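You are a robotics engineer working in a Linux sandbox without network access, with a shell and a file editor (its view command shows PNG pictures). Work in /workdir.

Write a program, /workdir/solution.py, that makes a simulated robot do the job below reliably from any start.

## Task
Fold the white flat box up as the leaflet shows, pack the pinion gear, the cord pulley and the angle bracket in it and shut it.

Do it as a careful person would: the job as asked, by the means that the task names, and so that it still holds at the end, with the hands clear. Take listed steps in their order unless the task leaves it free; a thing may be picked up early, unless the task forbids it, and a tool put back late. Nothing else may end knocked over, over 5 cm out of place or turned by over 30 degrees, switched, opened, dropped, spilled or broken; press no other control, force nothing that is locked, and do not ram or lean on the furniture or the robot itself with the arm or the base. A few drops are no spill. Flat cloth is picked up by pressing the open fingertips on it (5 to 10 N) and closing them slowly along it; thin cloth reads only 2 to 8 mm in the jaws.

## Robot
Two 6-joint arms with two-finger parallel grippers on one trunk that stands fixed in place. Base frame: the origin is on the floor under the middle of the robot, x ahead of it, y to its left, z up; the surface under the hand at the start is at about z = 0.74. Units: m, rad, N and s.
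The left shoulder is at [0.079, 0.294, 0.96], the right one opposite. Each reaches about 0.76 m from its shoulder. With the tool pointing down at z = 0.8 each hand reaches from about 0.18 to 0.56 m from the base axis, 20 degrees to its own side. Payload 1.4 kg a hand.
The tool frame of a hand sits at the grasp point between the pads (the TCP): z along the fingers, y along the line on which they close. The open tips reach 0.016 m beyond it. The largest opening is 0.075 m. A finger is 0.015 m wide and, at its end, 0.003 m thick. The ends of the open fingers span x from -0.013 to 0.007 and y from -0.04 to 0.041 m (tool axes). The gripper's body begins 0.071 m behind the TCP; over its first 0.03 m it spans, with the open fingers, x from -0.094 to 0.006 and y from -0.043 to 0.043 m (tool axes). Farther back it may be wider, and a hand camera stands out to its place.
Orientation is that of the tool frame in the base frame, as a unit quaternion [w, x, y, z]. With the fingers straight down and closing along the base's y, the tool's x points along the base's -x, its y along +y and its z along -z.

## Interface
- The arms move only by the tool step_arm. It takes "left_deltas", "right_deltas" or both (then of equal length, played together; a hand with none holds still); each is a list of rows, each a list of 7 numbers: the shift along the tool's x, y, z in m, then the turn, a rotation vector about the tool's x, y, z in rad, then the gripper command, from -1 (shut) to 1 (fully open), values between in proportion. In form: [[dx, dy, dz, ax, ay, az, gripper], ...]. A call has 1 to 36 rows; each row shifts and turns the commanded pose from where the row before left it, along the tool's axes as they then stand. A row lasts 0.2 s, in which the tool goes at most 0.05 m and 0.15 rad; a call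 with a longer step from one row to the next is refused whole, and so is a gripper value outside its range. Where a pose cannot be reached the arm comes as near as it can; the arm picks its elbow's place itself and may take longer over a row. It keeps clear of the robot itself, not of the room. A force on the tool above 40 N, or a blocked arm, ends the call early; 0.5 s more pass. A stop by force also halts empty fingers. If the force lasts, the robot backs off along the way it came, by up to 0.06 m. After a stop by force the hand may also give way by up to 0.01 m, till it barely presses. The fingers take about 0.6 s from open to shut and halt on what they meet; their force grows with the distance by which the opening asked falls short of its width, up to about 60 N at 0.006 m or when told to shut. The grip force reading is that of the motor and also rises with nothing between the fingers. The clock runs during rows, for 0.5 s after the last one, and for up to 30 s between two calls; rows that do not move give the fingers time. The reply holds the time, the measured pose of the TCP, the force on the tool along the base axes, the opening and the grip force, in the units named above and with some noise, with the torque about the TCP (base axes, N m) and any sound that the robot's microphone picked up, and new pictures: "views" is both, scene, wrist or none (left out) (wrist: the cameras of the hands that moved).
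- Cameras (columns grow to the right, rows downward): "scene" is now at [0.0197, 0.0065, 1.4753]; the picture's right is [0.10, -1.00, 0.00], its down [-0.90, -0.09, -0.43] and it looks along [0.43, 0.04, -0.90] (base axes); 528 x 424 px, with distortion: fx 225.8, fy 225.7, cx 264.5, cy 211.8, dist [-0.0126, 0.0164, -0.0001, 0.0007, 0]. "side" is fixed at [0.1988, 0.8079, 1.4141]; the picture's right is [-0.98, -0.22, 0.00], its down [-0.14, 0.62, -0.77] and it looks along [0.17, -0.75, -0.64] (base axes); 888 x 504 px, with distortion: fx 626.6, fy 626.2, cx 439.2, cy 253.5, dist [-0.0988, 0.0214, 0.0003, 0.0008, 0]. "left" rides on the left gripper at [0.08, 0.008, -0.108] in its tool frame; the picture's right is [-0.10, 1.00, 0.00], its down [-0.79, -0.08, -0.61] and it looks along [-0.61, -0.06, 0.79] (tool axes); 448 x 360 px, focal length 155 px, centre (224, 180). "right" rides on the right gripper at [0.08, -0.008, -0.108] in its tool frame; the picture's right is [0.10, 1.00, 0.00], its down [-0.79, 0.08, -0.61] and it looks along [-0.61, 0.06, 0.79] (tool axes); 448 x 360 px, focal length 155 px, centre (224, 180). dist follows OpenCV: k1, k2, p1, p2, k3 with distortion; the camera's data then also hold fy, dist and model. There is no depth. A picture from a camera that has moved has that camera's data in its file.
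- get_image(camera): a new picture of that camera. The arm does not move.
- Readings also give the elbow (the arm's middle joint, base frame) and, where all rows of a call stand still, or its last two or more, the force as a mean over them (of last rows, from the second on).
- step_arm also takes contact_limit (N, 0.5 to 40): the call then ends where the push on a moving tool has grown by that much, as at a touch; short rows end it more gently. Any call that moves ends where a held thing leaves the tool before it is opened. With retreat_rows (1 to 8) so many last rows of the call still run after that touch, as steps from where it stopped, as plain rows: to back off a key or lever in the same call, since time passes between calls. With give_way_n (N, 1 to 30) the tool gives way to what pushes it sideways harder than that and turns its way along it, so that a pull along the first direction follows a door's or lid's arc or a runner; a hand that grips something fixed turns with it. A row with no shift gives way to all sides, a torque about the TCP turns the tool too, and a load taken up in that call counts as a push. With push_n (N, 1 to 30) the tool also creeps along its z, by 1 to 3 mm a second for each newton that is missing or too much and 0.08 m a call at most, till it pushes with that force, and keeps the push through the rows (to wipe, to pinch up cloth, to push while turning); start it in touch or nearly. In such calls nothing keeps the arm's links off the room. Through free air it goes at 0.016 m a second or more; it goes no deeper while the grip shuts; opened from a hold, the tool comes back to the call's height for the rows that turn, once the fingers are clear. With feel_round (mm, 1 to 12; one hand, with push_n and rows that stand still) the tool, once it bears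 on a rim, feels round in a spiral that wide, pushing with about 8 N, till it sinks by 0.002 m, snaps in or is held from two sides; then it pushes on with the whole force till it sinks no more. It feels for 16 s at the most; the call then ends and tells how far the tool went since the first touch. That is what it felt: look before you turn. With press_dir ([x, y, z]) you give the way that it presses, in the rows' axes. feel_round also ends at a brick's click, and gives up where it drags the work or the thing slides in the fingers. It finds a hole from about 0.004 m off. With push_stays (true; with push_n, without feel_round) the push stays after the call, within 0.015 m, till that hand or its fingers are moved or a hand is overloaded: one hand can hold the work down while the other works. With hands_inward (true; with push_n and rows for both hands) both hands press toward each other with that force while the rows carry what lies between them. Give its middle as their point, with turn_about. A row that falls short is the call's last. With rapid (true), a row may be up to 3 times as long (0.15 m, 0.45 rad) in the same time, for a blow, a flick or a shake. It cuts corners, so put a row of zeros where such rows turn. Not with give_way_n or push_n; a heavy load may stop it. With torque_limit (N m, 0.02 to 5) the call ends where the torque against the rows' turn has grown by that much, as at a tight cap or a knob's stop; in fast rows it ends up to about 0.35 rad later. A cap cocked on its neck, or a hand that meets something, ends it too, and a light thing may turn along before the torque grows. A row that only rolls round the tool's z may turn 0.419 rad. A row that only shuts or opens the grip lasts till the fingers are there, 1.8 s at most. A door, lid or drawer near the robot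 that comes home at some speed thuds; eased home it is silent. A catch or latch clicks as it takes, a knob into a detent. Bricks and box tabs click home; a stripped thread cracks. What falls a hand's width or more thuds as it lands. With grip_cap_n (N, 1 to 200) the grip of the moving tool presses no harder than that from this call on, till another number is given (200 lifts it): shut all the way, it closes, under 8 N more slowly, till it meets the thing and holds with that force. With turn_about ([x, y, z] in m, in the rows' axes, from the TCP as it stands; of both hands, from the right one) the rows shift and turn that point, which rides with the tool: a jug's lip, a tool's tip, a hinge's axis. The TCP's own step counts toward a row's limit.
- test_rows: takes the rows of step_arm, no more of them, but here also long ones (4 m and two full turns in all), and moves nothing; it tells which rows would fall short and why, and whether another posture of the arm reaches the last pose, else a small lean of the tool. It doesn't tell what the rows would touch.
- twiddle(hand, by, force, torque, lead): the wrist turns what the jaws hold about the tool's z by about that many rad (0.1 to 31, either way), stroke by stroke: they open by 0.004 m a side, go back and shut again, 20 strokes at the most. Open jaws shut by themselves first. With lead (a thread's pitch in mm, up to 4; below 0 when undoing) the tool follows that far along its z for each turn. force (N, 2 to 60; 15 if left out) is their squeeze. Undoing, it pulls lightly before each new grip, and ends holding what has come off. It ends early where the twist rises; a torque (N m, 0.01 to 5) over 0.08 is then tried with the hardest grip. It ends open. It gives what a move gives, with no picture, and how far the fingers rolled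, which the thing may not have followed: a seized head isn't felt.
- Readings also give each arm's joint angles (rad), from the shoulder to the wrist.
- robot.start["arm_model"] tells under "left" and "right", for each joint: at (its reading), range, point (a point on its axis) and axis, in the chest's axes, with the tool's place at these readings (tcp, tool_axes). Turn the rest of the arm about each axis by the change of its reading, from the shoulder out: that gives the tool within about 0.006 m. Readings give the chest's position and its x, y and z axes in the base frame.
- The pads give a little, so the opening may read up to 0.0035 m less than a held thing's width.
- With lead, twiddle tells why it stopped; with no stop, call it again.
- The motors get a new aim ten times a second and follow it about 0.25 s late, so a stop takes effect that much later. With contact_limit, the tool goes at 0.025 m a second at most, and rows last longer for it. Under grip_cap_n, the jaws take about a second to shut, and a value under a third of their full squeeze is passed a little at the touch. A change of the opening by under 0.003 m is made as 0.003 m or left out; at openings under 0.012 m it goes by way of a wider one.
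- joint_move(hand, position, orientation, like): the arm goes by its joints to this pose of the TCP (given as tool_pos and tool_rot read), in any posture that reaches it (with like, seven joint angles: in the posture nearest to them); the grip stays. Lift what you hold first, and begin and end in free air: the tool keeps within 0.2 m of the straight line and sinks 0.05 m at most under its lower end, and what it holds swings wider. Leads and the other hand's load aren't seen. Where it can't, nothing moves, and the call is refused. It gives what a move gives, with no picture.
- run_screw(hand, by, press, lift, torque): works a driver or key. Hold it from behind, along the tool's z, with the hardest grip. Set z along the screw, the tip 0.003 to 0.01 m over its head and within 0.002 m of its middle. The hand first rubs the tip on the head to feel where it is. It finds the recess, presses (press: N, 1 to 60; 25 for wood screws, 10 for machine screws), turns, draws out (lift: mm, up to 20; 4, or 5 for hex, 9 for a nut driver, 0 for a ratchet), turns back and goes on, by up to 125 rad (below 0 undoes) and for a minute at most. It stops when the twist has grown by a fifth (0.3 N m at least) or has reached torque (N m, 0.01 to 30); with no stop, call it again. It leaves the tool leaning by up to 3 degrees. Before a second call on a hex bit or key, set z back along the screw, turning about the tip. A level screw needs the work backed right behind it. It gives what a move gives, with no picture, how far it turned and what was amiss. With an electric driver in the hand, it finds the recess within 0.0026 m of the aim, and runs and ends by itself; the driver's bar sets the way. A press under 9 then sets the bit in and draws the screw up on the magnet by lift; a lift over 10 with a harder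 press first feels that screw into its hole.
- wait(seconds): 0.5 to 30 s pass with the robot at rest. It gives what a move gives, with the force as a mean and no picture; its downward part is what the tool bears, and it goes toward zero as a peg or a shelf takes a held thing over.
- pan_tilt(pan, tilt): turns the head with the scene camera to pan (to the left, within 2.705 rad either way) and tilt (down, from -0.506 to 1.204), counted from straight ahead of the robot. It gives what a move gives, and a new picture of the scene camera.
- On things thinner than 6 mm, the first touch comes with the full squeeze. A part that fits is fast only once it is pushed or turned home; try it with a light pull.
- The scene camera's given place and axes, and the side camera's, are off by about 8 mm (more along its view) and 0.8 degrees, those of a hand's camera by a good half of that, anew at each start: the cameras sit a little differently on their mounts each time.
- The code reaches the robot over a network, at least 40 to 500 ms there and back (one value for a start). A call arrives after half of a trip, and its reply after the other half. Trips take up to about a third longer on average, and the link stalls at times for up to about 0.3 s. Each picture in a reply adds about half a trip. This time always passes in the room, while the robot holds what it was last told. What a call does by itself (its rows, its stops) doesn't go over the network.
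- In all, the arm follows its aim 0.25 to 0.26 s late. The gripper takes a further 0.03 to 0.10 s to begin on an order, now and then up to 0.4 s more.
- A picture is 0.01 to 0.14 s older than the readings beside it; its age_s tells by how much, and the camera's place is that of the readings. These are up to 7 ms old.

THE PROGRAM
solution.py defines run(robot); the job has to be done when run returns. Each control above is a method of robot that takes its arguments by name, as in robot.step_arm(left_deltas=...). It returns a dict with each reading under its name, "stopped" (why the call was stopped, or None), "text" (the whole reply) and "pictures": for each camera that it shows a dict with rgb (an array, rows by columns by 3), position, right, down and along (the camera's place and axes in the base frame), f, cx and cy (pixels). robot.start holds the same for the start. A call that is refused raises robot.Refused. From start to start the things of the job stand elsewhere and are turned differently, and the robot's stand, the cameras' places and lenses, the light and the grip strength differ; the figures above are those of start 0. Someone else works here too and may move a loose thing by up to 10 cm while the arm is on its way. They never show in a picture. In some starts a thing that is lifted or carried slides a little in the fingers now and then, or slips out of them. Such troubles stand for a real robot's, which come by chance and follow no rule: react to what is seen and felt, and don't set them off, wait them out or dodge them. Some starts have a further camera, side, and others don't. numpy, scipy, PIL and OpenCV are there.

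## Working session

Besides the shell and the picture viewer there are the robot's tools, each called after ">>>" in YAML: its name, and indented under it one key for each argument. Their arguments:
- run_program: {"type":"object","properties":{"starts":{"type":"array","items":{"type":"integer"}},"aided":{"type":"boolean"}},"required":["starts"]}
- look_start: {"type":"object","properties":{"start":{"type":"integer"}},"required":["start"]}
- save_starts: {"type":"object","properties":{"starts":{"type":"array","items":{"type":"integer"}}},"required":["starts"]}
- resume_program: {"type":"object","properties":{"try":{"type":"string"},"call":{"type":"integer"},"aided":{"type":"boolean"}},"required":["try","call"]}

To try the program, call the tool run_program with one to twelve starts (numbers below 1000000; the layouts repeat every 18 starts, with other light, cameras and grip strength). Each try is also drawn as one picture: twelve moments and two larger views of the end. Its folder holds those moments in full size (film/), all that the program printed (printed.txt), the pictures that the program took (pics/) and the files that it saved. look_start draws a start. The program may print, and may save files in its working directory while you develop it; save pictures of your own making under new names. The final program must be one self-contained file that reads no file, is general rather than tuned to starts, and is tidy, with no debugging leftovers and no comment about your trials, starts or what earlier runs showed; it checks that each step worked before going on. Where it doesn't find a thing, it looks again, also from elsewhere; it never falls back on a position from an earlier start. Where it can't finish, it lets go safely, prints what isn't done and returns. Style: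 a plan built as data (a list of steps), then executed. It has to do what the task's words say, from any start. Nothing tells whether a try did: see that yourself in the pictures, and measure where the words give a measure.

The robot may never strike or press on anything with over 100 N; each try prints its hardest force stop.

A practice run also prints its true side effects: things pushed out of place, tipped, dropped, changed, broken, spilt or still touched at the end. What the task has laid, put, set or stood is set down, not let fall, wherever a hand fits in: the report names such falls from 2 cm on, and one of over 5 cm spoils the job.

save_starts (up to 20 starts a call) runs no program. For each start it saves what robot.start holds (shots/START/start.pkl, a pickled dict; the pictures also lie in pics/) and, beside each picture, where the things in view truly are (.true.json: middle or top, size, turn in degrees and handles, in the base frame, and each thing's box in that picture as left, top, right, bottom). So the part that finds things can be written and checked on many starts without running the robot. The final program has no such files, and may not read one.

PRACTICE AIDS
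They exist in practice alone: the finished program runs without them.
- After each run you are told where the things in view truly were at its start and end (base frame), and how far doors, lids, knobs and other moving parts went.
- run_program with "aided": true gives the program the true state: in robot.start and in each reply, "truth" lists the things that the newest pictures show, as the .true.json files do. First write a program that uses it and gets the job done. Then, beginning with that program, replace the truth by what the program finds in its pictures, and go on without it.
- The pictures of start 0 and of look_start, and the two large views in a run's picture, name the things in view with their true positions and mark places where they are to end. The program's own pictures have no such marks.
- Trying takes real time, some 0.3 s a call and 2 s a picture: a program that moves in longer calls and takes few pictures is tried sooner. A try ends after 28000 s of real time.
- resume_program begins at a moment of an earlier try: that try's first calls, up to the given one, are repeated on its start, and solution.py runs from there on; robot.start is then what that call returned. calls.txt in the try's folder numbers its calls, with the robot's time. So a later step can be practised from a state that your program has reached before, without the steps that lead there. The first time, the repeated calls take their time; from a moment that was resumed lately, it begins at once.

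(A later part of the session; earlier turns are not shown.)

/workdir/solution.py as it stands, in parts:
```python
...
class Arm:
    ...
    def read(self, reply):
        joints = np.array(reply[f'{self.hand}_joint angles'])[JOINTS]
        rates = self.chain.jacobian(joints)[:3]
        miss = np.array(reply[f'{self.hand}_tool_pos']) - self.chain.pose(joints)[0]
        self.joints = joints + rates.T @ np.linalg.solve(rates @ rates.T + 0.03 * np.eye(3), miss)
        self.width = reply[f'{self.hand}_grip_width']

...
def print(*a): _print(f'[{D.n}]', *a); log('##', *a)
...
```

```bash
cd /workdir; cat src/h_tray.py
```

```text
# ---------------------------------------------------------------- folding the sides and ears

def bite(job, hand):
    """Starts a side's crease: one fingertip presses the base while the other pad lifts the side's edge."""
    def aim(lean, grip, span, push, height=CARD):
        return job.at((u, -30, height), upright(0, lean), grip, -push * UP, finger(span / 2), SIGN[hand])

    side = f'{hand} side'
    flat = job.eye.angle(side) < 6
    u = 74 if flat else 55
    gap = 86.5 + 37.5 * cos(job.eye.angle(side)) - u
    wide, lean = min(75, gap + 11), math.degrees(CARD / gap) + 0.7 if flat else 0
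    job.away(OTHER[hand])
    job.move({hand: job.over(hand, aim(lean, wide, wide, 0), 0.04)})
    job.look(hand)
    job.move({hand: aim(lean, wide, wide, 20).landing()})
    job.eye.feel(hand, CARD * MM)
    job.eye.expect({side: job.eye.angle(side) + 17}, 12)
    job.move({hand: aim(lean, 0, gap, 20)}, cap=18, rest=3)
    job.move({hand: aim(-33, 0, gap - 6, 20)}, turn=0.12 if flat else 0.055, rest=0)
    wide = min(75, gap + 8)
    job.move({hand: [aim(-33, wide, wide, 8), aim(-15, wide, wide, 0, 35)]}, cap=200, turn=0.12)
    job.look(hand, 0.006)


def stand_side(job, hand):
    """Pushes a side well past upright with a fingertip and holds it there, so that it springs back upright."""
    def arc(angle, push, gap=0, down=0):
        out, across = np.array([cos(angle), 0, sin(angle)]), np.array([-sin(angle), 0, cos(angle)])
        slope = max(angle, 38)
        place = [86.5 + gap, 0, HALF_CARD] + 37.5 * out - 1.5 * across - 9 * np.array([cos(slope), 0, sin(slope)])
        return job.at(place, upright(0, 90 - min(slope, 64)), 28, push * across - down * UP, finger(-14), SIGN[hand])

    side, other = f'{hand} side', OTHER[hand]
    if job.stands(side, 82):
        return
    bring(job, FACING, 0.03, 8)
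    for _ in range(5):
        if not job.stands(side, 14):
            bite(job, hand)
    job.check(side, 14)
    first = job.eye.angle(side)
    job.move({hand: job.over(hand, arc(first, 0, 18), 0.04) + [arc(first, 0, 18)]})
    held = hold(job, other, (18, 0), upright(10, 38), 20, SIGN[other])
    job.look(hand)
    job.eye.expect({side: 86, f'{hand} back ear': -10, f'{hand} front ear': -10}, 10)
    way = [arc(first, 0, 2), arc(first + 8, 2.5), arc(max(first + 15, 42), 4.6)]
    way += [arc(angle, 5.5) for angle in (60, 78, 95, 112, 130) if angle > first + 15]
    way += [arc(141, 6), arc(143, 6, down=8)]
    job.move({hand: way, other: braced(held, way, 0.45)}, speed=0.012)
    job.wait(12)
    way = [arc(135, 4), arc(115, 1), arc(90, 0), arc(76, 0)]
    job.move({hand: way + [way[-1].moved(0.04 * UP)], other: braced(held, way, 0.45)})
    job.look(hand)
    job.away()
    job.check(side, 78)


def fold_ear(job, hand, end):
    """Pinches an ear, rolls it well past square and lets it go at a right angle to its side."""
    def aim(angle, grip=0, side=80, u=104.5):
        angles = {'right side': side, f'right {end} ear': angle}
        return job.on(f'right {end} ear', angles, (u, toward * 86.5, 0), axes, grip, side=SIGN[hand])

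    def astride(lead, height=0.0):
        """The open jaws round the ear, already turned ahead by lead where the wrist needs that."""
        angle, side = job.eye.angle(ear), job.eye.angle(f'{hand} side')
        return aim(angle, 30 + 0.3 * lead, side).moved(height * UP, axes=aim(angle + lead, 0, min(side, 79)).axes)

    ear, toward = f'{hand} {end} ear', 1 if end == 'back' else -1
    axes = pointing((-cos(12), toward * sin(12), 0), (0, toward, 0))
    lead = next((lead for lead in range(0, 60, 2) if job.arms[hand].solve(astride(lead, 0.046))[1] > 0.08), 60)
    job.move({hand: [job.rise(hand), astride(lead, 0.046).but(free=True)]})
    job.look(hand)
    first = job.eye.angle(ear) + lead
    job.move({hand: astride(lead)})
    job.move({hand: [astride(lead).but(grip=0.012), aim(first, 0, min(job.eye.angle(f'{hand} side'), 79)), None]}, rest=2)
    job.eye.expect({ear: job.eye.angle(ear)}, 40)
    job.eye.expect({f'{hand} side': 87}, 5)
    job.check_grip(hand, ear)
    way = job.arms[hand].reachable([aim(angle) for angle in (*np.linspace(first, 120, 5)[1:], *range(122, 152, 2))])
    job.move({hand: way[:4] + way[-1:]}, turn=0.135, rest=2)
    job.wait(10)
    job.check_grip(hand, ear)
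    job.eye.expect({ear: 86}, 6)
    job.move({hand: [aim(120), aim(103, 0, 86), aim(90, 0, 91), aim(90, 22, 91), None, aim(90, 22, 91, 150)]}, turn=0.13)
    job.look(hand, 0.005)
    job.check(ear, 77)


def fold_ears(job, hand):
    """Folds a side's two ears, with the box turned so that the wrist can roll far enough."""
    other = OTHER[hand]
    bring(job, (FACING[0], 0.015 * SIGN[hand], SQUARE - 5 * SIGN[hand]), 0.008, 3)
    hold(job, other, (55, 140), upright(10, 35, -12), 10, SIGN[other])
    for end in ('back', 'front'):
        if not job.stands(f'{hand} {end} ear', 80):
            fold_ear(job, hand, end)
    job.away()


# ---------------------------------------------------------------- rolling the front
#
# The box lies sideways, its front to the robot's right. The right hand works on the front,
# its fingers closing along v: the near one is outside the box, the far one toward the lid.

def outward(angle):
    """The way that a front panel points when it is folded up by an angle."""
    return np.array([0, -cos(angle), sin(angle)])


def inward(angle):
    """The way that such a panel is pushed to fold it farther."""
    return np.array([0, sin(angle), cos(angle)])


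def near_finger(job, place, lean, grip, force=(0, 0, 0)):
    return job.at(place, upright(-90, lean), grip, force, finger(-grip / 2))


def sweep(job, held, aim, stages, share):
    """Pushes a panel round its crease, learning stage by stage how stiff that is; returns the stiffness."""
    stiffness = 1
    for stage in stages:
        way = [aim(angle, stiffness * push) for angle, push in stage]
        job.move({'right': way, 'left': braced(held, way, share)}, speed=0.012)
        lag = (way[-1].place - job.arms['right'].true_place()) @ unit(way[-1].force)
        stiffness *= 1 + np.clip(150 * lag / stage[-1][1], -0.18, 0.18)
    return stiffness


def get_under_front(job):
    """Tips the box up by its left side and lowers the front's edge onto the right hand's near finger."""
    def low(v, height=4):
        return near_finger(job, (-48, v, height), 52, 42)

    def side(tilt, *more):
        return job.tipped(side_pinch(job, 'left', -25, *more), 244, -tilt)

    job.move({'right': job.over('right', low(-156)) + [low(-156, 12)]})
    take_side(job, 'left', -25)
    job.move({'left': side(3.6), 'right': low(-156)})
    job.move({'right': low(-123)}, speed=0.015)
    job.move({'left': [side(1.8), side(1.8, 25), None, side(1.8, 25, 160)]})


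def strip_pinch(job, wall, top, grip=0, push=0, v=-121):
    """The jaws astride the inner wall, for angles of the front wall and of the crease at its top."""
    return job.on('inner wall', {'front wall': wall, 'wall top': top}, (-48, v, 0),
                  pointing((0, 1, 0), (1, 0, 0)), grip, push * inward(wall))


def strip_angle(job):
    return job.eye.angle('wall top') + 0.8 * job.eye.angle('inner wall')


def crease_top(job):
    """Breaks the crease at the top of the front wall, which the left hand pins down."""
    def arc(angle, push):
        place = [-48, -100, HALF_CARD] + 40 * outward(angle) - 1.5 * inward(angle) - 11 * outward(max(angle, 38))
        return near_finger(job, place, 90 - np.clip(angle, 38, 55), 18 if angle < 40 else 12, push * inward(angle))

    if strip_angle(job) > 42:
        return
    bring(job, SIDEWAYS, 0.025, 6)
    get_under_front(job)
    held = hold(job, 'left', (3, -73.5), upright(-90, -42), 22, look=False)
    job.eye.expect({'wall top': max(10, strip_angle(job)), 'inner wall': 7}, 4)
    job.eye.nudge(0.006 * box_frame(job.eye.pose)[1][:2, 1])
    job.look('right')
    job.eye.expect({'wall top': 56}, 14)
    job.eye.expect({'inner wall': 2}, 2)
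    job.move({'right': near_finger(job, (-48, -127, 4), 52, 22)})
    sweep(job, held, arc, [[(20, 3), (42, 5.4)], [(60, 6.6), (75, 6.8)], [(90, 6.8), (102, 6.8)]], 0.15)
    job.wait(6)
    way = [arc(85, 3.5), arc(64, 0.5), strip_pinch(job, 0, 62, 28), strip_pinch(job, 0, 62, 28, v=-170)]
    job.move({'right': way, 'left': held}, speed=0.018)
    job.move({'left': [held.eased(), held.eased(box_frame(job.eye.pose)[1] @ [0, 0.04, 0.05])]})
    job.look('right', 0.0015)
    if strip_angle(job) < 42:
        raise Trouble('the inner wall does not stay up')


def pin_base(job):
    if not job.arms['left'].aim.force.any():
        bring(job, SIDEWAYS, 0.03, 8)
        hold(job, 'left', (-8, 32), upright(-90, -35), 20)
    return job.arms['left'].aim


def crease_foot(job):
    """Pinches the raised inner wall and lifts the front wall by it."""
    def astride(grip, v=-121):
        return strip_pinch(job, job.eye.angle('front wall'), strip_angle(job) + 3, grip, v=v)

    if job.stands('front wall', 16):
        return
    pin_base(job)
    job.move({'right': [job.rise('right'), astride(30, -170).but(free=True)]})
    job.look('right')
    job.move({'right': [astride(30), astride(14), astride(0), None]}, rest=2)
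    job.check_grip('right', 'inner wall')
    job.eye.expect({'front wall': 22, 'wall top': 56}, 10)
    way = job.arms['right'].reachable([strip_pinch(job, wall, 66 - wall / 8, 0, min(3, wall / 8)) for wall in range(8, 53, 4)])
    job.move({'right': way[:-1:4] + way[-1:]}, turn=0.1, rest=5)
    job.move({'right': [strip_pinch(job, 27, 62), strip_pinch(job, 27, 62, 28), None, strip_pinch(job, 27, 62, 28, v=-160)]},
             turn=0.12)
    job.look('right')
    job.check('front wall', 15)


def stand_front(job, held):
    """Pushes the front wall upright with the near finger; returns how hard that has to push."""
    def arc(angle, push, back=0):
        gap = 1.5 + 8 * math.tan(math.radians(max(0, 40 - angle)))
        place = [-5, -62.5, HALF_CARD] + min(32, 39 - angle / 8) * outward(angle) - gap * inward(angle) + back * outward(40)
        return near_finger(job, place, 50, 64, push * inward(angle))

    def stage(*shares):
        bends = (85 - first) * np.array(shares)
        return list(zip(first + bends, np.interp(bends, [0, 5, 23, 36, 52, 63], [0, 1.5, 4.2, 5.5, 6.3, 6.5])))

    first = np.clip(job.eye.angle('front wall'), 19, 60)
    job.move({'right': [job.rise('right', 0.1), arc(first - 10, 0, 50).but(free=True)]})
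    job.eye.expect({'wall top': 57, 'inner wall': first / 3 - 3}, 7)
    job.look('right')
    return sweep(job, held, arc, [[(first - 10, 0)] + stage(0.08, 0.37, 0.57), stage(0.82, 1)], 0.4) * stage(1)[0][1]


def near_tip(job):
    return job.in_box(job.arms['right'].true_place())


def roll_front(job):
    """Stands the front wall up, then folds the inner wall down over the ears with the far finger."""
    def astride(height, lean, grip, push=0, down=0):
        return near_finger(job, (-5, face, height), lean, grip, (0, push, -down))

    if job.stands('front wall', 80):
        return
    held, face, stiff = pin_base(job), -63.5, 1 if job.eye.angle('front wall') < 38 else 0.65
    push = stand_front(job, held)
    job.clicks = 0
    job.eye.expect({'front wall': 89, 'wall top': 82, 'inner wall': 96}, 7)
    job.eye.expect({f'{half} {panel}': 89 for half in HANDS for panel in ('side', 'front ear')}, 3)
    job.move({'right': [astride(27, 55, 50, 0.95 * push), astride(27, 55, 38, 0.85 * push)]}, speed=0.012)
    face = np.clip(near_tip(job)[1] - 2.5, -67, -59)
    for *stage, down in ((28, 37, 35, 0.6 * push, 7), (28, 24, 32, 0.5, 12), (25, 8, 28.5, -0.5, 11), (22, 0, 25, 0, 8)):
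        job.move({'right': astride(*stage, stiff * down), 'left': held}, speed=0.012, rest=2)
    if near_tip(job)[2] > 27:
        raise Trouble('the inner wall is caught on the ears')
    squeeze_front(job, astride)
    frame = box_frame(job.eye.pose)[1]
    job.move({'left': [held.eased(), held.eased(frame @ [0, 0.03, 0.05]), held.eased(frame @ [0, 0.09, 0.05])]})
    pry(job)
    job.look('right', 0.008)
    job.check('front wall', 80)


def squeeze_front(job, astride):
    """Slides the jaws down the roll until they can squeeze it flat; their tips should end clear of the base."""
    def squeezed(gap):
        height = near_tip(job)[2]
        job.move({'right': [astride(height, 0, gap, 0, 1), astride(height, 0, 4), None]}, rest=2)
        return job.arms['right'].width < 0.0105

    for gap in (21, 22.5, 24, 25):
        job.move({'right': [astride(19, 0, gap, 0, 6), astride(14, 0, gap, 0, 16)]}, speed=0.012, rest=3)
        if squeezed(gap):
            if near_tip(job)[2] > 10 or gap > 24:
                break
            loose = astride(near_tip(job)[2], 0, 19)
            job.move({'right': [loose, None, astride(9, 0, 19, 0, -2), astride(11.5, 0, 19)]}, rest=2)
            if squeezed(19):
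                break
    job.check_grip('right', 'rolled front', 6.5, 10.5)


def pry(job):
    """Rocks the squeezing jaws over the front's top, so that the far fingertip drags the tabs into their slots."""
    def width(lean):
        return (9.3 + depth * sin(lean)) / cos(lean)

    def aim(lean, grip, down=14):
        return job.at((u, v, z + depth), upright(-90, -lean), grip, -down * UP,
                      finger(-width(lean) / 2) - [0, 0, depth * MM], lever=0.05 * box_frame(job.eye.pose)[1][:, 1])

    u, v, z = near_tip(job)
    depth, grip = np.clip(38 - z, 22, 32), 4
    for lean in (8, 16, 24):
        last, grip = grip, width(lean) - 4.5
        job.move({'right': [aim(lean, last), aim(lean, grip)]}, rest=2)
        if job.clicks >= 2:
            break
    clear = [near_finger(job, (u, v - out, z + up), 0, gap) for out, up, gap in ((8, 4, 44), (32, 6, 72), (32, 75, 72))]
    job.move({'right': [aim(lean, grip, 0), aim(lean, grip + 16, 0), None] + clear})


def seat_tabs(job):
    """Presses on top of the rolled front until both tabs have clicked into their slots."""
    def aim(u, height, push=0):
        return job.at((u, -59, height), upright(0), 0, -push * UP)

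    roll_front(job)
    for u in (0, 47, -47):
        job.move({'right': job.over('right', aim(u, 41), 0.08)})
        job.look('right')
        job.move({'right': aim(u, 41, 22).landing() + [None, aim(u, 41), aim(u, 90)]})
        if job.clicks >= 2:
            break
    job.eye.expect({'front wall': 89, 'wall top': 88, 'inner wall': 91}, 1 if job.clicks >= 2 else 8)
    job.look('right')
    job.check('front wall', 84)
    job.away()
```

```bash
cd /workdir; sh build.sh; wc solution.py; python3 -m pyflakes solution.py 2>&1 | head; python3 -c "import ast;ast.parse(open('solution.py').read())"; grep -n "open(\|import \|truth\|print(" solution.py; head -40 solution.py; cat src/j_plan.py
```

```text
  2228  12838 103707 solution.py
python3.13: No module named pyflakes
9:import contextlib
10:import copy
11:import math
12:import re
13:from collections import namedtuple
14:from dataclasses import dataclass, field, replace
16:import cv2
17:import numpy as np
18:from scipy.spatial import ConvexHull
19:from scipy.spatial.transform import Rotation
2211:            print(f'Could not {step.text}: {trouble}')
2218:            print('Not done: ' + '; '.join(left.text for left in steps[i:]) + '.')
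2222:                print(f'Could not take the hands clear: {trouble}')
2224:    print('The box is folded, packed and shut.')
"""Folds a flat mailer box, packs three printed parts in it and shuts it.

PLAN, at the end of the file, lists the steps. A Kalman filter follows the box, its
hinge angles and the errors of the arms and cameras through the pictures.

Box frame: the origin is the middle of the base, u runs to the right, v toward the lid,
z up. Lengths in this frame are in mm and angles in degrees; the robot's are in m and rad.
"""
import contextlib
import copy
import math
import re
from collections import namedtuple
from dataclasses import dataclass, field, replace

import cv2
import numpy as np
from scipy.spatial import ConvexHull
from scipy.spatial.transform import Rotation

MM = 1e-3
TABLE = 0.74
UP = np.array([0.0, 0.0, 1.0])
HANDS = ('left', 'right')
OTHER = {'left': 'right', 'right': 'left'}
SIGN = {'left': -1, 'right': 1}
norm = np.linalg.norm


class Trouble(Exception):
    """A step did not work."""


# ---------------------------------------------------------------- geometry

def sin(degrees):
    return math.sin(math.radians(degrees))


def cos(degrees):
# ---------------------------------------------------------------- the plan

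Step = namedtuple('Step', 'text skill arguments hinges', defaults=((), ()))
FRONT = ('front wall', 'wall top', 'inner wall')
PLAN = [
    Step('find the flat box', find_box),
    Step("learn the arms' errors", calibrate, (SIGHTS[:3],)),
    Step('set the farthest part aside', park_farthest),
    Step('set the next part aside', park_farthest),
    Step('set the last part aside', park_farthest),
    Step('bring the box before the robot', bring, (FACING, 0.02, 6)),
    Step("refine the arms' errors", calibrate, (SIGHTS[2:],)),
    Step('stand the right side up', stand_side, ('right',), ('right side',)),
    Step('stand the left side up', stand_side, ('left',), ('left side',)),
    Step('turn the right ears in', fold_ears, ('right',)),
    Step('turn the left ears in', fold_ears, ('left',)),
    Step("crease the front wall's top", crease_top, (), ('wall top',)),
    Step("crease the front wall's foot", crease_foot, (), FRONT[:2]),
    Step('roll the front over the ears', roll_front, (), FRONT),
    Step('press the tabs into their slots', seat_tabs, (), FRONT),
    Step('pack the pinion gear', pack, ('pinion gear',)),
    Step('pack the cord pulley', pack, ('cord pulley',)),
    Step('pack the angle bracket', pack, ('angle bracket',)),
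    Step('see that all parts are in the box', check_contents),
    Step('raise the back', raise_back, (), ('back wall',)),
    Step("fold the lid's right wing in", fold_wing, ('right', 25, (0.36, -0.09, 25)), ('right lid wing',)),
    Step("fold the lid's left wing in", fold_wing, ('left', 20, (0.47, -0.09, 10)), ('left lid wing',)),
    Step("fold the lid's flap in", fold_flap, ((0.39, -0.1, -30),), ('lid flap',)),
    Step('shut the lid', shut_lid, ((0.37, -0.02, 0),)),
]
TRIES = 4


def withdraw(job, hand):
    """Opens a hand's jaws and draws it back along its fingers."""
    arm = job.arms[hand]
    loose = arm.aim.eased().but(grip=min(OPEN, arm.width + 0.016))
    back = [loose.moved(-depth * loose.axes[:, 2], grip=OPEN) for depth in (0.02, 0.045) if loose.place[2] < 0.92]
    job.move({hand: [arm.aim.eased(), loose, loose] + arm.reachable(back)}, cap=200)


def let_go(job):
    """Puts back what is carried and takes the hands home; the one that pins the box goes last."""
    grasp = job.picked
    if grasp and job.arms[grasp.hand].width > 0.012:
        job.move({grasp.hand: [job.rise(grasp.hand, CARRYING + 0.002), grasp.aim(CARRYING)]})
        set_down(job, grasp)
    job.picked = job.clasped = None
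    for hand in sorted(HANDS[::-1], key=lambda hand: -job.arms[hand].aim.force[2]):
        with contextlib.suppress(Trouble):
            withdraw(job, hand)
    for hand in sorted(HANDS, key=lambda hand: -job.arms[hand].aim.place[2]):
        with contextlib.suppress(Trouble):
            job.away(hand)
    job.away()


def recover(job, step):
    """Lets go and looks afresh at the box, above all at the hinges that the step works."""
    let_go(job)
    job.parts = {}
    if step.skill is shut_lid:
        find_lid(job)
    elif step.skill is not find_box:
        job.eye.expect({hinge: job.eye.angle(hinge) for hinge in step.hinges}, 40)
        find_box_again(job, 0.01)


def attempt(job, step):
    for tried in range(TRIES):
        try:
            if tried:
                recover(job, step)
            step.skill(job, *step.arguments)
            return True
        except (Trouble, job.robot.Refused) as trouble:
            print(f'Could not {step.text}: {trouble}')
    return False


def execute(job, steps):
    for i, step in enumerate(steps):
        if not attempt(job, step):
            print('Not done: ' + '; '.join(left.text for left in steps[i:]) + '.')
            try:
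                let_go(job)
            except (Trouble, job.robot.Refused) as trouble:
                print(f'Could not take the hands clear: {trouble}')
            return
    print('The box is folded, packed and shut.')


def run(robot):
    execute(Job(robot), PLAN)
```

```bash
cd /workdir; cat src/z_dev.py; python3 tmp/lg.py 079_start86 11 11 2>&1 | cut -c1-220 | head -70
```

```text
# ================================================================ development add-on
import sys, pickle, glob, os, time, traceback
np.set_printoptions(precision=1, suppress=True, linewidth=250)
class D: n = 0; T = {}; shown = {}; clock = 0; job = None; f = None
def log(*a):
    D.f = D.f or open('log.txt', 'w'); D.f.write(' '.join(map(str, a)) + '\n'); D.f.flush()
def short(n): return ''.join(w[0] for w in n.split())
def ints(v): return '[' + ' '.join(str(int(round(x))) for x in v) + ']'
_call = Rig.call
def call(s, control, **k):
    r = _call(s, control, **k); D.n += 1; D.clock = r.get('clock', D.clock)
    for t in r.get('truth') or []:
        if 'centre' in t: D.T[t['name'].replace('white flat box ', '')] = dict(t, at=D.n)
    extra = [l for l in r['text'].split('\n') if l and not l.startswith(('clock', 'left_', 'right_', 'chest', 'head', 'left joints', 'right joints', 'truth', 'stops so'))]
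    if extra and control != 'get_image': log('   !!', D.n, [e[:150] for e in extra])
    return r
Rig.call = call
def force(a):
    J = a.chain.jacobian(a.joints, a.aim.spot)[:3]; w = 1 / (STIFFNESS * FRICTION)
    return np.linalg.lstsq(J.T * w[:, None], w * STIFFNESS * (a.sent - a.joints), rcond=None)[0]
def truths():
    out = []
    for n, t in D.T.items():
        v = (f"{short(n)}={t['now']:.0f}" if n in HINGES else f"box{ints(np.array(t['centre'][:2]) * 1e3)}{t['yaw']:.0f}" + (f" t{t['tilt']}" if t['tilt'] else '') if n == 'white flat box'
             else f"{n.split()[1]}{ints(np.array(t['centre']) * 1e3)}" if n in PARTS else None)
        key = np.array([t['now']] if n in HINGES else [*np.array(t['centre']) * 1e3, t.get('yaw', 0) * (n not in PARTS)])
        if v and abs(key - D.shown.get(n, 0)).max() >= 1.5: out.append(v); D.shown[n] = key
    return ' '.join(out)
def caller():
    f = sys._getframe(2)
    while f.f_code.co_name in ('work', 'move', 'look', 'glance', 'both'): f = f.f_back
    return f.f_code.co_name
_move = Rig.move
def move(s, ways, *a, **k):
    _move(s, ways, *a, **k); who = caller()
    if who in SPY and D.T: s.call('get_image', camera=SPY[who] or next(iter(ways)))
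    B = box_frame(s.eye.pose)[1]
    if who not in ('away', 'calibrate'):
        log(f'{D.n:3d} {who}', *[f"{h[0]}{ints(s.in_box(a.true_place()))}" + (f"F{ints(force(a) @ B)}" if a.aim.force.any() or abs(force(a)).max() > 4.5 else '') + f"w{a.width * 1e3:.1f}"
                                 for h, a in s.arms.items() if h in ways], truths())
Rig.move = move
def frozen(job):
    return dict(casts=dict(job.eye.casts), state=job.eye.state.copy(), doubt=job.eye.doubt.copy(), parts={n: tuple(p) for n, p in job.parts.items()}, clasped=job.clasped, clicks=job.clicks,
                picked=job.picked and dict(job.picked.__dict__), n=D.n, T=dict(D.T), clock=D.clock,
                arms={h: copy.deepcopy({**a.__dict__, 'chain': a.chain.__dict__, 'aim': a.aim.__dict__}) for h, a in job.arms.items()})
def thawed(robot, d):
    job = Job.__new__(Job); job.robot = robot; job.arms = {}; job.clicks = d['clicks']; job.clasped = d['clasped']
    job.parts = {n: Sighting(*p) for n, p in d['parts'].items()}; job.picked = d['picked'] and Grasp(**d['picked'])
    for h, x in d['arms'].items():
        a = job.arms[h] = Arm.__new__(Arm); a.__dict__ = dict(x); a.chain = Chain.__new__(Chain); a.chain.__dict__ = x['chain']; a.aim = Aim(**x['aim'])
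    job.eye = Tracker.__new__(Tracker); job.eye.rig = job; job.eye.casts = dict(d.get('casts', {})); job.eye.state, job.eye.doubt = d['state'], d['doubt']; D.n, D.T, D.clock = d['n'], d['T'], d['clock']
    return job
_follow = Tracker.follow
def follow(s, name, view, picture, needed=0.55):
    who = caller(); before = frozen(s.rig); unsure = [h for h in HINGES if s.spread(h) > 9]; p0 = s.pose; t0 = time.process_time()
    ok = _follow(s, name, view, picture, needed)
    if who == 'locate' and not ok: return ok
    pickle.dump(dict(before, cam=name, picture={k: v for k, v in picture.items() if k != 'rgb'}), open(f'{D.n:03d}.look', 'wb'))
    b = D.T.get('white flat box'); miss = ints((s.pose - [*b['centre'][:2], b['yaw']]) * [1e3, 1e3, 1]) if b else ints(s.pose * [1e3, 1e3, 1])
    hs = [f"{short(h)}~{s.angle(h):.0f}/{s.spread(h):.0f}" + (f"({D.T[h]['now']:.0f})" if h in D.T else '') for h in HINGES
          if h in unsure or (h in D.T and D.T[h]['at'] == D.n and abs(D.T[h]['now'] - s.angle(h)) > 5)]
    log(f'{D.n:3d}   see {name[0]} {"ok" if ok else "NO"} {s.agreement[0]:.0f}/{s.agreement[1]:.0f} d{ints((s.pose - p0) * [1e3, 1e3, 1])} e{miss}', *hs, truths())
    return ok
Tracker.follow = follow
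_feel = Tracker.feel
def feel(s, hand, height):
    log('      dz', hand[0], round((TABLE + height - s.rig.arms[hand].true_place()[2]) * 1e3, 1)); return _feel(s, hand, height)
Tracker.feel = feel
_find = find_part
def find_part(name, view):
    seen = _find(name, view); t = D.T.get(name)
    if seen or sys._getframe(1).f_code.co_name != 'survey':
        log('      part', name.split()[1], seen and f"{ints([seen.x * 1e3, seen.y * 1e3, seen.yaw])} m{seen.match:.2f}", t and ints([t['centre'][0] * 1e3, t['centre'][1] * 1e3, t['yaw']]))
    return seen
_attempt = attempt
def attempt(job, step):
    i = [s.text for s in PLAN].index(step.text); pickle.dump(dict(frozen(job), step=i), open(f'm{i:02d}.state', 'wb')); log(f'== {i} {step.text} (call {D.n}, {D.clock:.0f} s)')
    return _attempt(job, step)
_print = print
def print(*a): _print(f'[{D.n}]', *a); log('##', *a)
def run(robot):
    first = 0
    if robot.start['clock'] > 1:
        def far(d): return abs(d['clock'] - robot.start['clock']) * .01 + sum(norm(d['arms'][h]['joints'] - np.array(robot.start[f'{h}_joint angles'])[JOINTS]) for h in HANDS)
        d, fn = min(((pickle.load(open(fn, 'rb')), fn) for fn in glob.glob('/workdir/runs/*/m[0-9][0-9].state')), key=lambda x: (round(far(x[0]), 4), x[1], -x[0]['step']))
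        job, first = thawed(robot, d), d['step']; log('resumed', fn, round(far(d), 3))
    else:
        job = Job(robot)
    execute(job, PLAN[first:STOP])
    if STOP: pickle.dump(dict(frozen(job), step=STOP), open(f'm{STOP:02d}.state', 'wb')); log(f'== {STOP} (call {D.n})')
    if D.T: job.call('get_image', camera='scene')
    D.shown = {}; log('end', f'{D.clock:.0f} s', truths())
SPY = {}; STOP = None
##### 079_start86
== 11 crease the front wall's top (call 161, 359 s)
162 take_side r[85 13 63]w32.0 box[363 -13]-84
163   see r ok 77/89 d[1 3 0] e[-6 3 0]
164 take_side r[86 13 19]w32.0
165 take_side r[87 13 19]w2.1 box[363 -11]-84 rs=92
166 carry r[15 98 20]w2.1 box[378 -30]0 t1
167 carry r[84 16 62]w25.0 rs=86
168   see r ok 80/90 d[-3 3 0] e[-11 3 0]
169 get_under_front r[-51 -156 11]w42.9
170 take_side l[-87 26 64]w30.9
171   see l ok 75/80 d[3 -4 0] e[-8 0 0]
172 take_side l[-88 26 22]w30.9
173 take_side l[-89 26 20]w2.1 box[375 -31]-1 ls=91
174 get_under_front l[-88 30 33]w2.1 r[-47 -156 3]w42.9 box[373 -30]-1 t4 ls=89
175 get_under_front r[-49 -123 3]w42.9
176 get_under_front l[-84 29 82]w25.0 box[374 -30]-1 t4 bw=2 ls=86
177 hold l[4 -74 77]w0.0
178 hold l[-3 -72 4]F[0 1 -22]w0.0 box[373 -28]-1 fw=2 wt=9 iw=8 bw=-0
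      dz l -1.0
179   see r ok 55/56 d[-3 0 0] e[-6 3 0]
180 crease_top r[-45 -130 2]w21.8 iw=9
181 sweep l[0 -77 4]F[0 0 -22]w0.0 r[-47 -122 19]F[-1 4 3]w13.0 fw=5 wt=24 iw=13
182 sweep l[-1 -77 3]F[0 0 -22]w0.0 r[-46 -106 29]F[0 6 2]w13.0 wt=71 iw=11
183 sweep l[-1 -73 2]F[0 -2 -23]w0.0 r[-48 -100 25]F[0 8 -2]w12.2 box[378 -21]-5 fw=-0 iw=6
185 crease_top l[0 -72 3]F[0 -1 -24]w0.0 r[-46 -132 63]w27.8 wt=39 iw=1
186 crease_top l[5 -37 50]w0.0
187   see r ok 64/92 d[3 0 -3] e[-8 -3 1] wt~40/3(39)
## Could not crease the front wall's top: the inner wall does not stay up
188 withdraw r[-42 -156 104]w74.9
189 withdraw l[2 -9 84]w74.9
192   see s ok 94/94 d[1 2 -1] e[-6 -1 1] wt~38/3(39)
193 get_under_front r[-51 -156 11]w41.9
194 take_side l[-88 28 65]w32.5
195   see l ok 73/83 d[-1 0 0] e[-8 -1 0]
196 take_side l[-89 27 21]w32.5
197 take_side l[-90 28 20]w2.1 box[375 -22]-5 ls=91
198 get_under_front l[-89 33 32]w2.1 r[-50 -156 3]w41.9 box[372 -21]-6 t4 fw=-3 wt=30 iw=-0 ls=89
199 get_under_front r[-51 -123 4]w41.9
200 get_under_front l[-85 29 83]w25.0 box[374 -20]-5 fw=-1 ls=86
201 hold l[4 -73 76]w0.0
202 hold l[-4 -71 3]F[0 1 -23]w0.0
      dz l 0.1
203   see r ok 86/95 d[-3 -6 0] e[-7 -3 0] wt~40/2(30) iw~8/3(-0)
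204 crease_top r[-49 -125 5]w21.8
205 sweep l[-1 -70 3]F[0 0 -22]w0.0 r[-49 -113 31]F[-1 3 0]w12.2 wt=59 iw=4
206 sweep l[-1 -70 3]F[0 0 -22]w0.0 r[-50 -100 35]F[1 4 0]w12.5 wt=80 iw=8
207 sweep l[0 -71 3]F[0 0 -22]w0.0 r[-50 -90 34]F[1 6 -4]w12.2 wt=97
209 crease_top l[-1 -70 3]F[0 1 -22]w0.0 r[-47 -133 62]w27.8 wt=56 iw=1
210 crease_top l[5 -30 50]w0.0
211   see r ok 98/109 d[0 4 0] e[-6 1 0] wt~52/2(56)
```

```bash
cd /workdir; cp -r src tmp/src_080; cp solution.py tmp/solution_080.py; python3 - <<'E'
import importlib.util
s=importlib.util.spec_from_file_location('s','solution.py'); m=importlib.util.module_from_spec(s); import sys; sys.modules['s']=m; s.loader.exec_module(m); print(len(m.PLAN), m.TRIES)
E
```

```text
24 4
```

>>> run_program:
  starts: [200,201,202,203,204,205,206,207,208,209,210,211]
  aided: false

```text
start 200: the program ran to its end; ended at 719 s after 323 calls; force stops 0; side effects: none; picture: runs/080_start200/film.png
truly, at the start (base frame, m): white flat box middle [0.371, 0.045, 0.741], turned -41.0 degrees; pinion gear middle [0.508, 0.324, 0.751], turned 176.0 degrees; white flat box inside top [0.373, 0.046, 0.743], turned -41.0 degrees; cord pulley middle [0.529, -0.225, 0.75], turned -82.0 degrees; angle bracket middle [0.493, -0.141, 0.751], turned -15.0 degrees; white flat box left side middle [0.292, 0.113, 0.741], turned to 0.0 degrees (shut 90.0, open 0.0); white flat box left back ear middle [0.345, 0.174, 0.741], turned to 0.0 degrees (shut 90.0, open 0.0); white flat box left front ear middle [0.239, 0.051, 0.741], turned to -0.0 degrees (shut 90.0, open 0.0); white flat box left lid wing middle [0.403, 0.228, 0.741], turned to 0.0 degrees (shut 90.0, open 0.0); white flat box back wall middle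 [0.424, 0.106, 0.741], turned to -0.0 degrees (shut 90.0, open 0.0); white flat box front wall middle [0.318, -0.017, 0.741], turned to -0.0 degrees (shut 90.0, open 0.0); white flat box lid middle [0.474, 0.164, 0.741], turned to -0.0 degrees (shut 90.0, open 0.0); white flat box wall top middle [0.304, -0.033, 0.741], turned to -0.0 degrees (shut 90.0, open 0.0); white flat box inner wall middle [0.29, -0.05, 0.741], turned to 0.0 degrees (shut 90.0, open 0.0); white flat box lid flap middle [0.521, 0.218, 0.741], turned to 0.0 degrees (shut 90.0, open 0.0); white flat box right side middle [0.451, -0.024, 0.741], turned to 0.0 degrees (shut 90.0, open 0.0)
truly, at the end (base frame, m): white flat box middle [0.38, -0.027, 0.741], turned -1.0 degrees; pinion gear middle [0.327, -0.023, 0.754], turned 175.0 degrees; white flat box inside top [0.38, -0.025, 0.743], turned -1.0 degrees; cord pulley middle [0.368, 0.006, 0.753], turned -82.0 degrees; angle bracket middle [0.414, -0.035, 0.754], turned -1.0 degrees; white flat box wall top middle [0.379, -0.086, 0.779], turned to 85.1 degrees (shut 90.0, open 0.0); white flat box left front ear middle [0.316, -0.085, 0.76], turned to 89.5 degrees (shut 90.0, open 0.0); white flat box front wall middle [0.379, -0.09, 0.76], turned to 89.2 degrees (shut 90.0, open 0.0); white flat box inner wall middle [0.379, -0.082, 0.761], turned to 93.9 degrees (shut 90.0, open 0.0); white flat box lid flap middle [0.38, -0.078, 0.76], turned to 83.1 degrees (shut 90.0, open 0.0); white flat box right front ear middle [0.443, -0.087, 0.76], turned to 89.5 degrees (shut 90.0, open 0.0); white flat box left back ear middle [0.315, 0.034, 0.76], turned to 89.2 degrees (shut 90.0, open 0.0); white flat box back wall middle [0.381, 0.037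, 0.76], turned to 86.2 degrees (shut 90.0, open 0.0); white flat box left side middle [0.294, -0.026, 0.76], turned to 89.7 degrees (shut 90.0, open 0.0); white flat box left lid wing middle [0.298, -0.02, 0.763], turned to 90.0 degrees (shut 90.0, open 0.0); white flat box lid middle [0.38, -0.019, 0.776], turned to 95.9 degrees (shut 90.0, open 0.0)
truly, parts that move: white flat box left side turns from 90 (shut) to 0 (open) degrees: 0 at the start, 0 to 143.6 on the way, 89.7 at the end; white flat box left back ear turns from 90 (shut) to 0 (open) degrees: 0 at the start, -21.8 to 149.2 on the way, 89.2 at the end; white flat box left front ear turns from 90 (shut) to 0 (open) degrees: -0 at the start, -21.8 to 148.7 on the way, 89.5 at the end; white flat box left lid wing turns from 90 (shut) to 0 (open) degrees: 0 at the start, 0 to 151.6 on the way, 90 at the end; white flat box back wall turns from 90 (shut) to 0 (open) degrees: -0 at the start, -3.3 to 90.9 on the way, 86.2 at the end; white flat box front wall turns from 90 (shut) to 0 (open) degrees: -0 at the start, -0.1 to 90.7 on the way, 89.2 at the end; white flat box lid turns from 90 (shut) to 0 (open) degrees: -0 at the start, -0.1 to 95.9 on the way, 95.9 at the end; white flat box wall top turns from 90 (shut) to 0 (open) degrees: -0 at the start, -0 to 98.7 on the way, 85.1 at the end
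The box is folded, packed and shut.

start 201: the program ran to its end; ended at 668 s after 306 calls; force stops 0; side effects: none; picture: runs/080_start201/film.png
truly, at the start (base frame, m): white flat box middle [0.267, -0.029, 0.741], turned -87.0 degrees; pinion gear middle [0.227, 0.149, 0.751], turned 125.0 degrees; white flat box inside top [0.268, -0.028, 0.743], turned -87.0 degrees; cord pulley middle [0.456, -0.229, 0.75], turned 32.0 degrees; angle bracket middle [0.215, -0.227, 0.751], turned -165.0 degrees; white flat box left back ear middle [0.341, 0.081, 0.741], turned to 0.0 degrees (shut 90.0, open 0.0); white flat box left side middle [0.261, 0.076, 0.741], turned to 0.0 degrees (shut 90.0, open 0.0); white flat box left lid wing middle [0.421, 0.076, 0.741], turned to 0.0 degrees (shut 90.0, open 0.0); white flat box back wall middle [0.348, -0.024, 0.741], turned to -0.0 degrees (shut 90.0, open 0.0); white flat box lid middle [0.424, -0.02, 0.741], turned to -0.0 degrees (shut 90.0, open 0.0); white flat box left front ear middle [0.179, 0.072, 0.741], turned to 0.0 degrees (shut 90.0, open 0.0); white flat box right back ear middle [0.353, -0.129, 0.741], turned to 0.0 degrees (shut 90.0, open 0.0); white flat box right side middle [0.272, -0.134, 0.741], turned to 0.0 degrees (shut 90.0, open 0.0); white flat box front wall middle [0.185, -0.033, 0.741], turned to -0.0 degrees (shut 90.0, open 0.0); white flat box wall top middle [0.164, -0.034, 0.741], turned to -0.0 degrees (shut 90.0, open 0.0); white flat box right front ear middle [0.191, -0.138, 0.741], turned to 0.0 degrees (shut 90.0, open 0.0)
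truly, at the end (base frame, m): white flat box middle [0.374, -0.024, 0.741], turned 0.0 degrees; pinion gear middle [0.323, -0.023, 0.754], turned 136.0 degrees; white flat box inside top [0.374, -0.022, 0.743], turned 0.0 degrees; cord pulley middle [0.364, 0.01, 0.753], turned 32.0 degrees; angle bracket middle [0.396, -0.031, 0.754], turned -179.0 degrees; white flat box wall top middle [0.374, -0.083, 0.779], turned to 86.4 degrees (shut 90.0, open 0.0); white flat box left front ear middle [0.31, -0.083, 0.76], turned to 89.5 degrees (shut 90.0, open 0.0); white flat box front wall middle [0.374, -0.086, 0.76], turned to 89.2 degrees (shut 90.0, open 0.0); white flat box inner wall middle [0.374, -0.079, 0.761], turned to 92.7 degrees (shut 90.0, open 0.0); white flat box lid flap middle [0.374, -0.075, 0.76], turned to 83.1 degrees (shut 90.0, open 0.0); white flat box right front ear middle [0.438, -0.083, 0.76], turned to 89.5 degrees (shut 90.0, open 0.0); white flat box left back ear middle [0.308, 0.036, 0.76], turned to 89.2 degrees (shut 90.0, open 0.0); white flat box back wall middle [0.374, 0.04, 0.76], turned to 86.2 degrees (shut 90.0, open 0.0); white flat box left side middle [0.287, -0.024, 0.76], turned to 89.7 degrees (shut 90.0, open 0.0); white flat box left lid wing middle [0.292, -0.018, 0.763], turned to 90.5 degrees (shut 90.0, open 0.0); white flat box lid middle [0.374, -0.016, 0.776], turned to 95.8 degrees (shut 90.0, open 0.0)
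truly, parts that move: white flat box left back ear turns from 90 (shut) to 0 (open) degrees: 0 at the start, -27.6 to 149.7 on the way, 89.2 at the end; white flat box left side turns from 90 (shut) to 0 (open) degrees: 0 at the start, 0 to 145.7 on the way, 89.7 at the end; white flat box left lid wing turns from 90 (shut) to 0 (open) degrees: 0 at the start, 0 to 152.8 on the way, 90.5 at the end; white flat box back wall turns from 90 (shut) to 0 (open) degrees: -0 at the start, -4.8 to 90.9 on the way, 86.2 at the end; white flat box lid turns from 90 (shut) to 0 (open) degrees: -0 at the start, -0.4 to 95.8 on the way, 95.8 at the end; white flat box left front ear turns from 90 (shut) to 0 (open) degrees: 0 at the start, -27.7 to 148.7 on the way, 89.5 at the end; white flat box right back ear turns from 90 (shut) to 0 (open) degrees: 0 at the start, -21.3 to 146.5 on the way, 89.2 at the end; white flat box right side turns from 90 (shut) to 0 (open) degrees: 0 at the start, 0 to 143.4 on the way, 88.7 at the end
The box is folded, packed and shut.

start 202: the program ran to its end; ended at 711 s after 301 calls; force stops 0; side effects: none; picture: runs/080_start202/film.png
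truly, at the start (base frame, m): white flat box middle [0.367, 0.046, 0.741], turned -106.0 degrees; pinion gear middle [0.262, 0.26, 0.751], turned 154.0 degrees; white flat box inside top [0.368, 0.045, 0.743], turned -106.0 degrees; cord pulley middle [0.373, -0.184, 0.75], turned 93.0 degrees; angle bracket middle [0.271, -0.148, 0.751], turned 12.0 degrees; white flat box left side middle [0.396, 0.147, 0.741], turned to 0.0 degrees (shut 90.0, open 0.0); white flat box left front ear middle [0.318, 0.169, 0.741], turned to 0.0 degrees (shut 90.0, open 0.0); white flat box left back ear middle [0.473, 0.124, 0.741], turned to 0.0 degrees (shut 90.0, open 0.0); white flat box front wall middle [0.289, 0.068, 0.741], turned to -0.0 degrees (shut 90.0, open 0.0); white flat box wall top middle [0.268, 0.075, 0.741], turned to -0.0 degrees (shut 90.0, open 0.0); white flat box inner wall middle [0.247, 0.081, 0.741], turned to 0.0 degrees (shut 90.0, open 0.0); white flat box back wall middle [0.445, 0.023, 0.741], turned to -0.0 degrees (shut 90.0, open 0.0); white flat box right front ear middle [0.259, -0.032, 0.741], turned to 0.0 degrees (shut 90.0, open 0.0); white flat box left lid wing middle [0.547, 0.092, 0.741], turned to 0.0 degrees (shut 90.0, open 0.0); white flat box right side middle [0.337, -0.055, 0.741], turned to 0.0 degrees (shut 90.0, open 0.0); white flat box lid middle [0.518, 0.001, 0.741], turned to -0.0 degrees (shut 90.0, open 0.0)
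truly, at the end (base frame, m): white flat box middle [0.378, -0.03, 0.741], turned -2.0 degrees; pinion gear middle [0.324, -0.024, 0.754], turned -146.0 degrees; white flat box inside top [0.378, -0.028, 0.743], turned -2.0 degrees; cord pulley middle [0.367, 0.003, 0.753], turned 77.0 degrees; angle bracket middle [0.415, -0.036, 0.754], turned -2.0 degrees; white flat box wall top middle [0.376, -0.09, 0.779], turned to 86.9 degrees (shut 90.0, open 0.0); white flat box left front ear middle [0.312, -0.087, 0.76], turned to 89.4 degrees (shut 90.0, open 0.0); white flat box front wall middle [0.376, -0.093, 0.76], turned to 89.2 degrees (shut 90.0, open 0.0); white flat box inner wall middle [0.376, -0.086, 0.761], turned to 92.0 degrees (shut 90.0, open 0.0); white flat box lid flap middle [0.376, -0.081, 0.759], turned to 82.6 degrees (shut 90.0, open 0.0); white flat box right front ear middle [0.44, -0.092, 0.76], turned to 89.5 degrees (shut 90.0, open 0.0); white flat box left back ear middle [0.315, 0.032, 0.76], turned to 89.2 degrees (shut 90.0, open 0.0); white flat box back wall middle [0.381, 0.034, 0.76], turned to 86.3 degrees (shut 90.0, open 0.0); white flat box left side middle [0.292, -0.027, 0.76], turned to 89.8 degrees (shut 90.0, open 0.0); white flat box lid middle [0.378, -0.023, 0.776], turned to 96.5 degrees (shut 90.0, open 0.0); white flat box left lid wing middle [0.297, -0.021, 0.762], turned to 90.9 degrees (shut 90.0, open 0.0)
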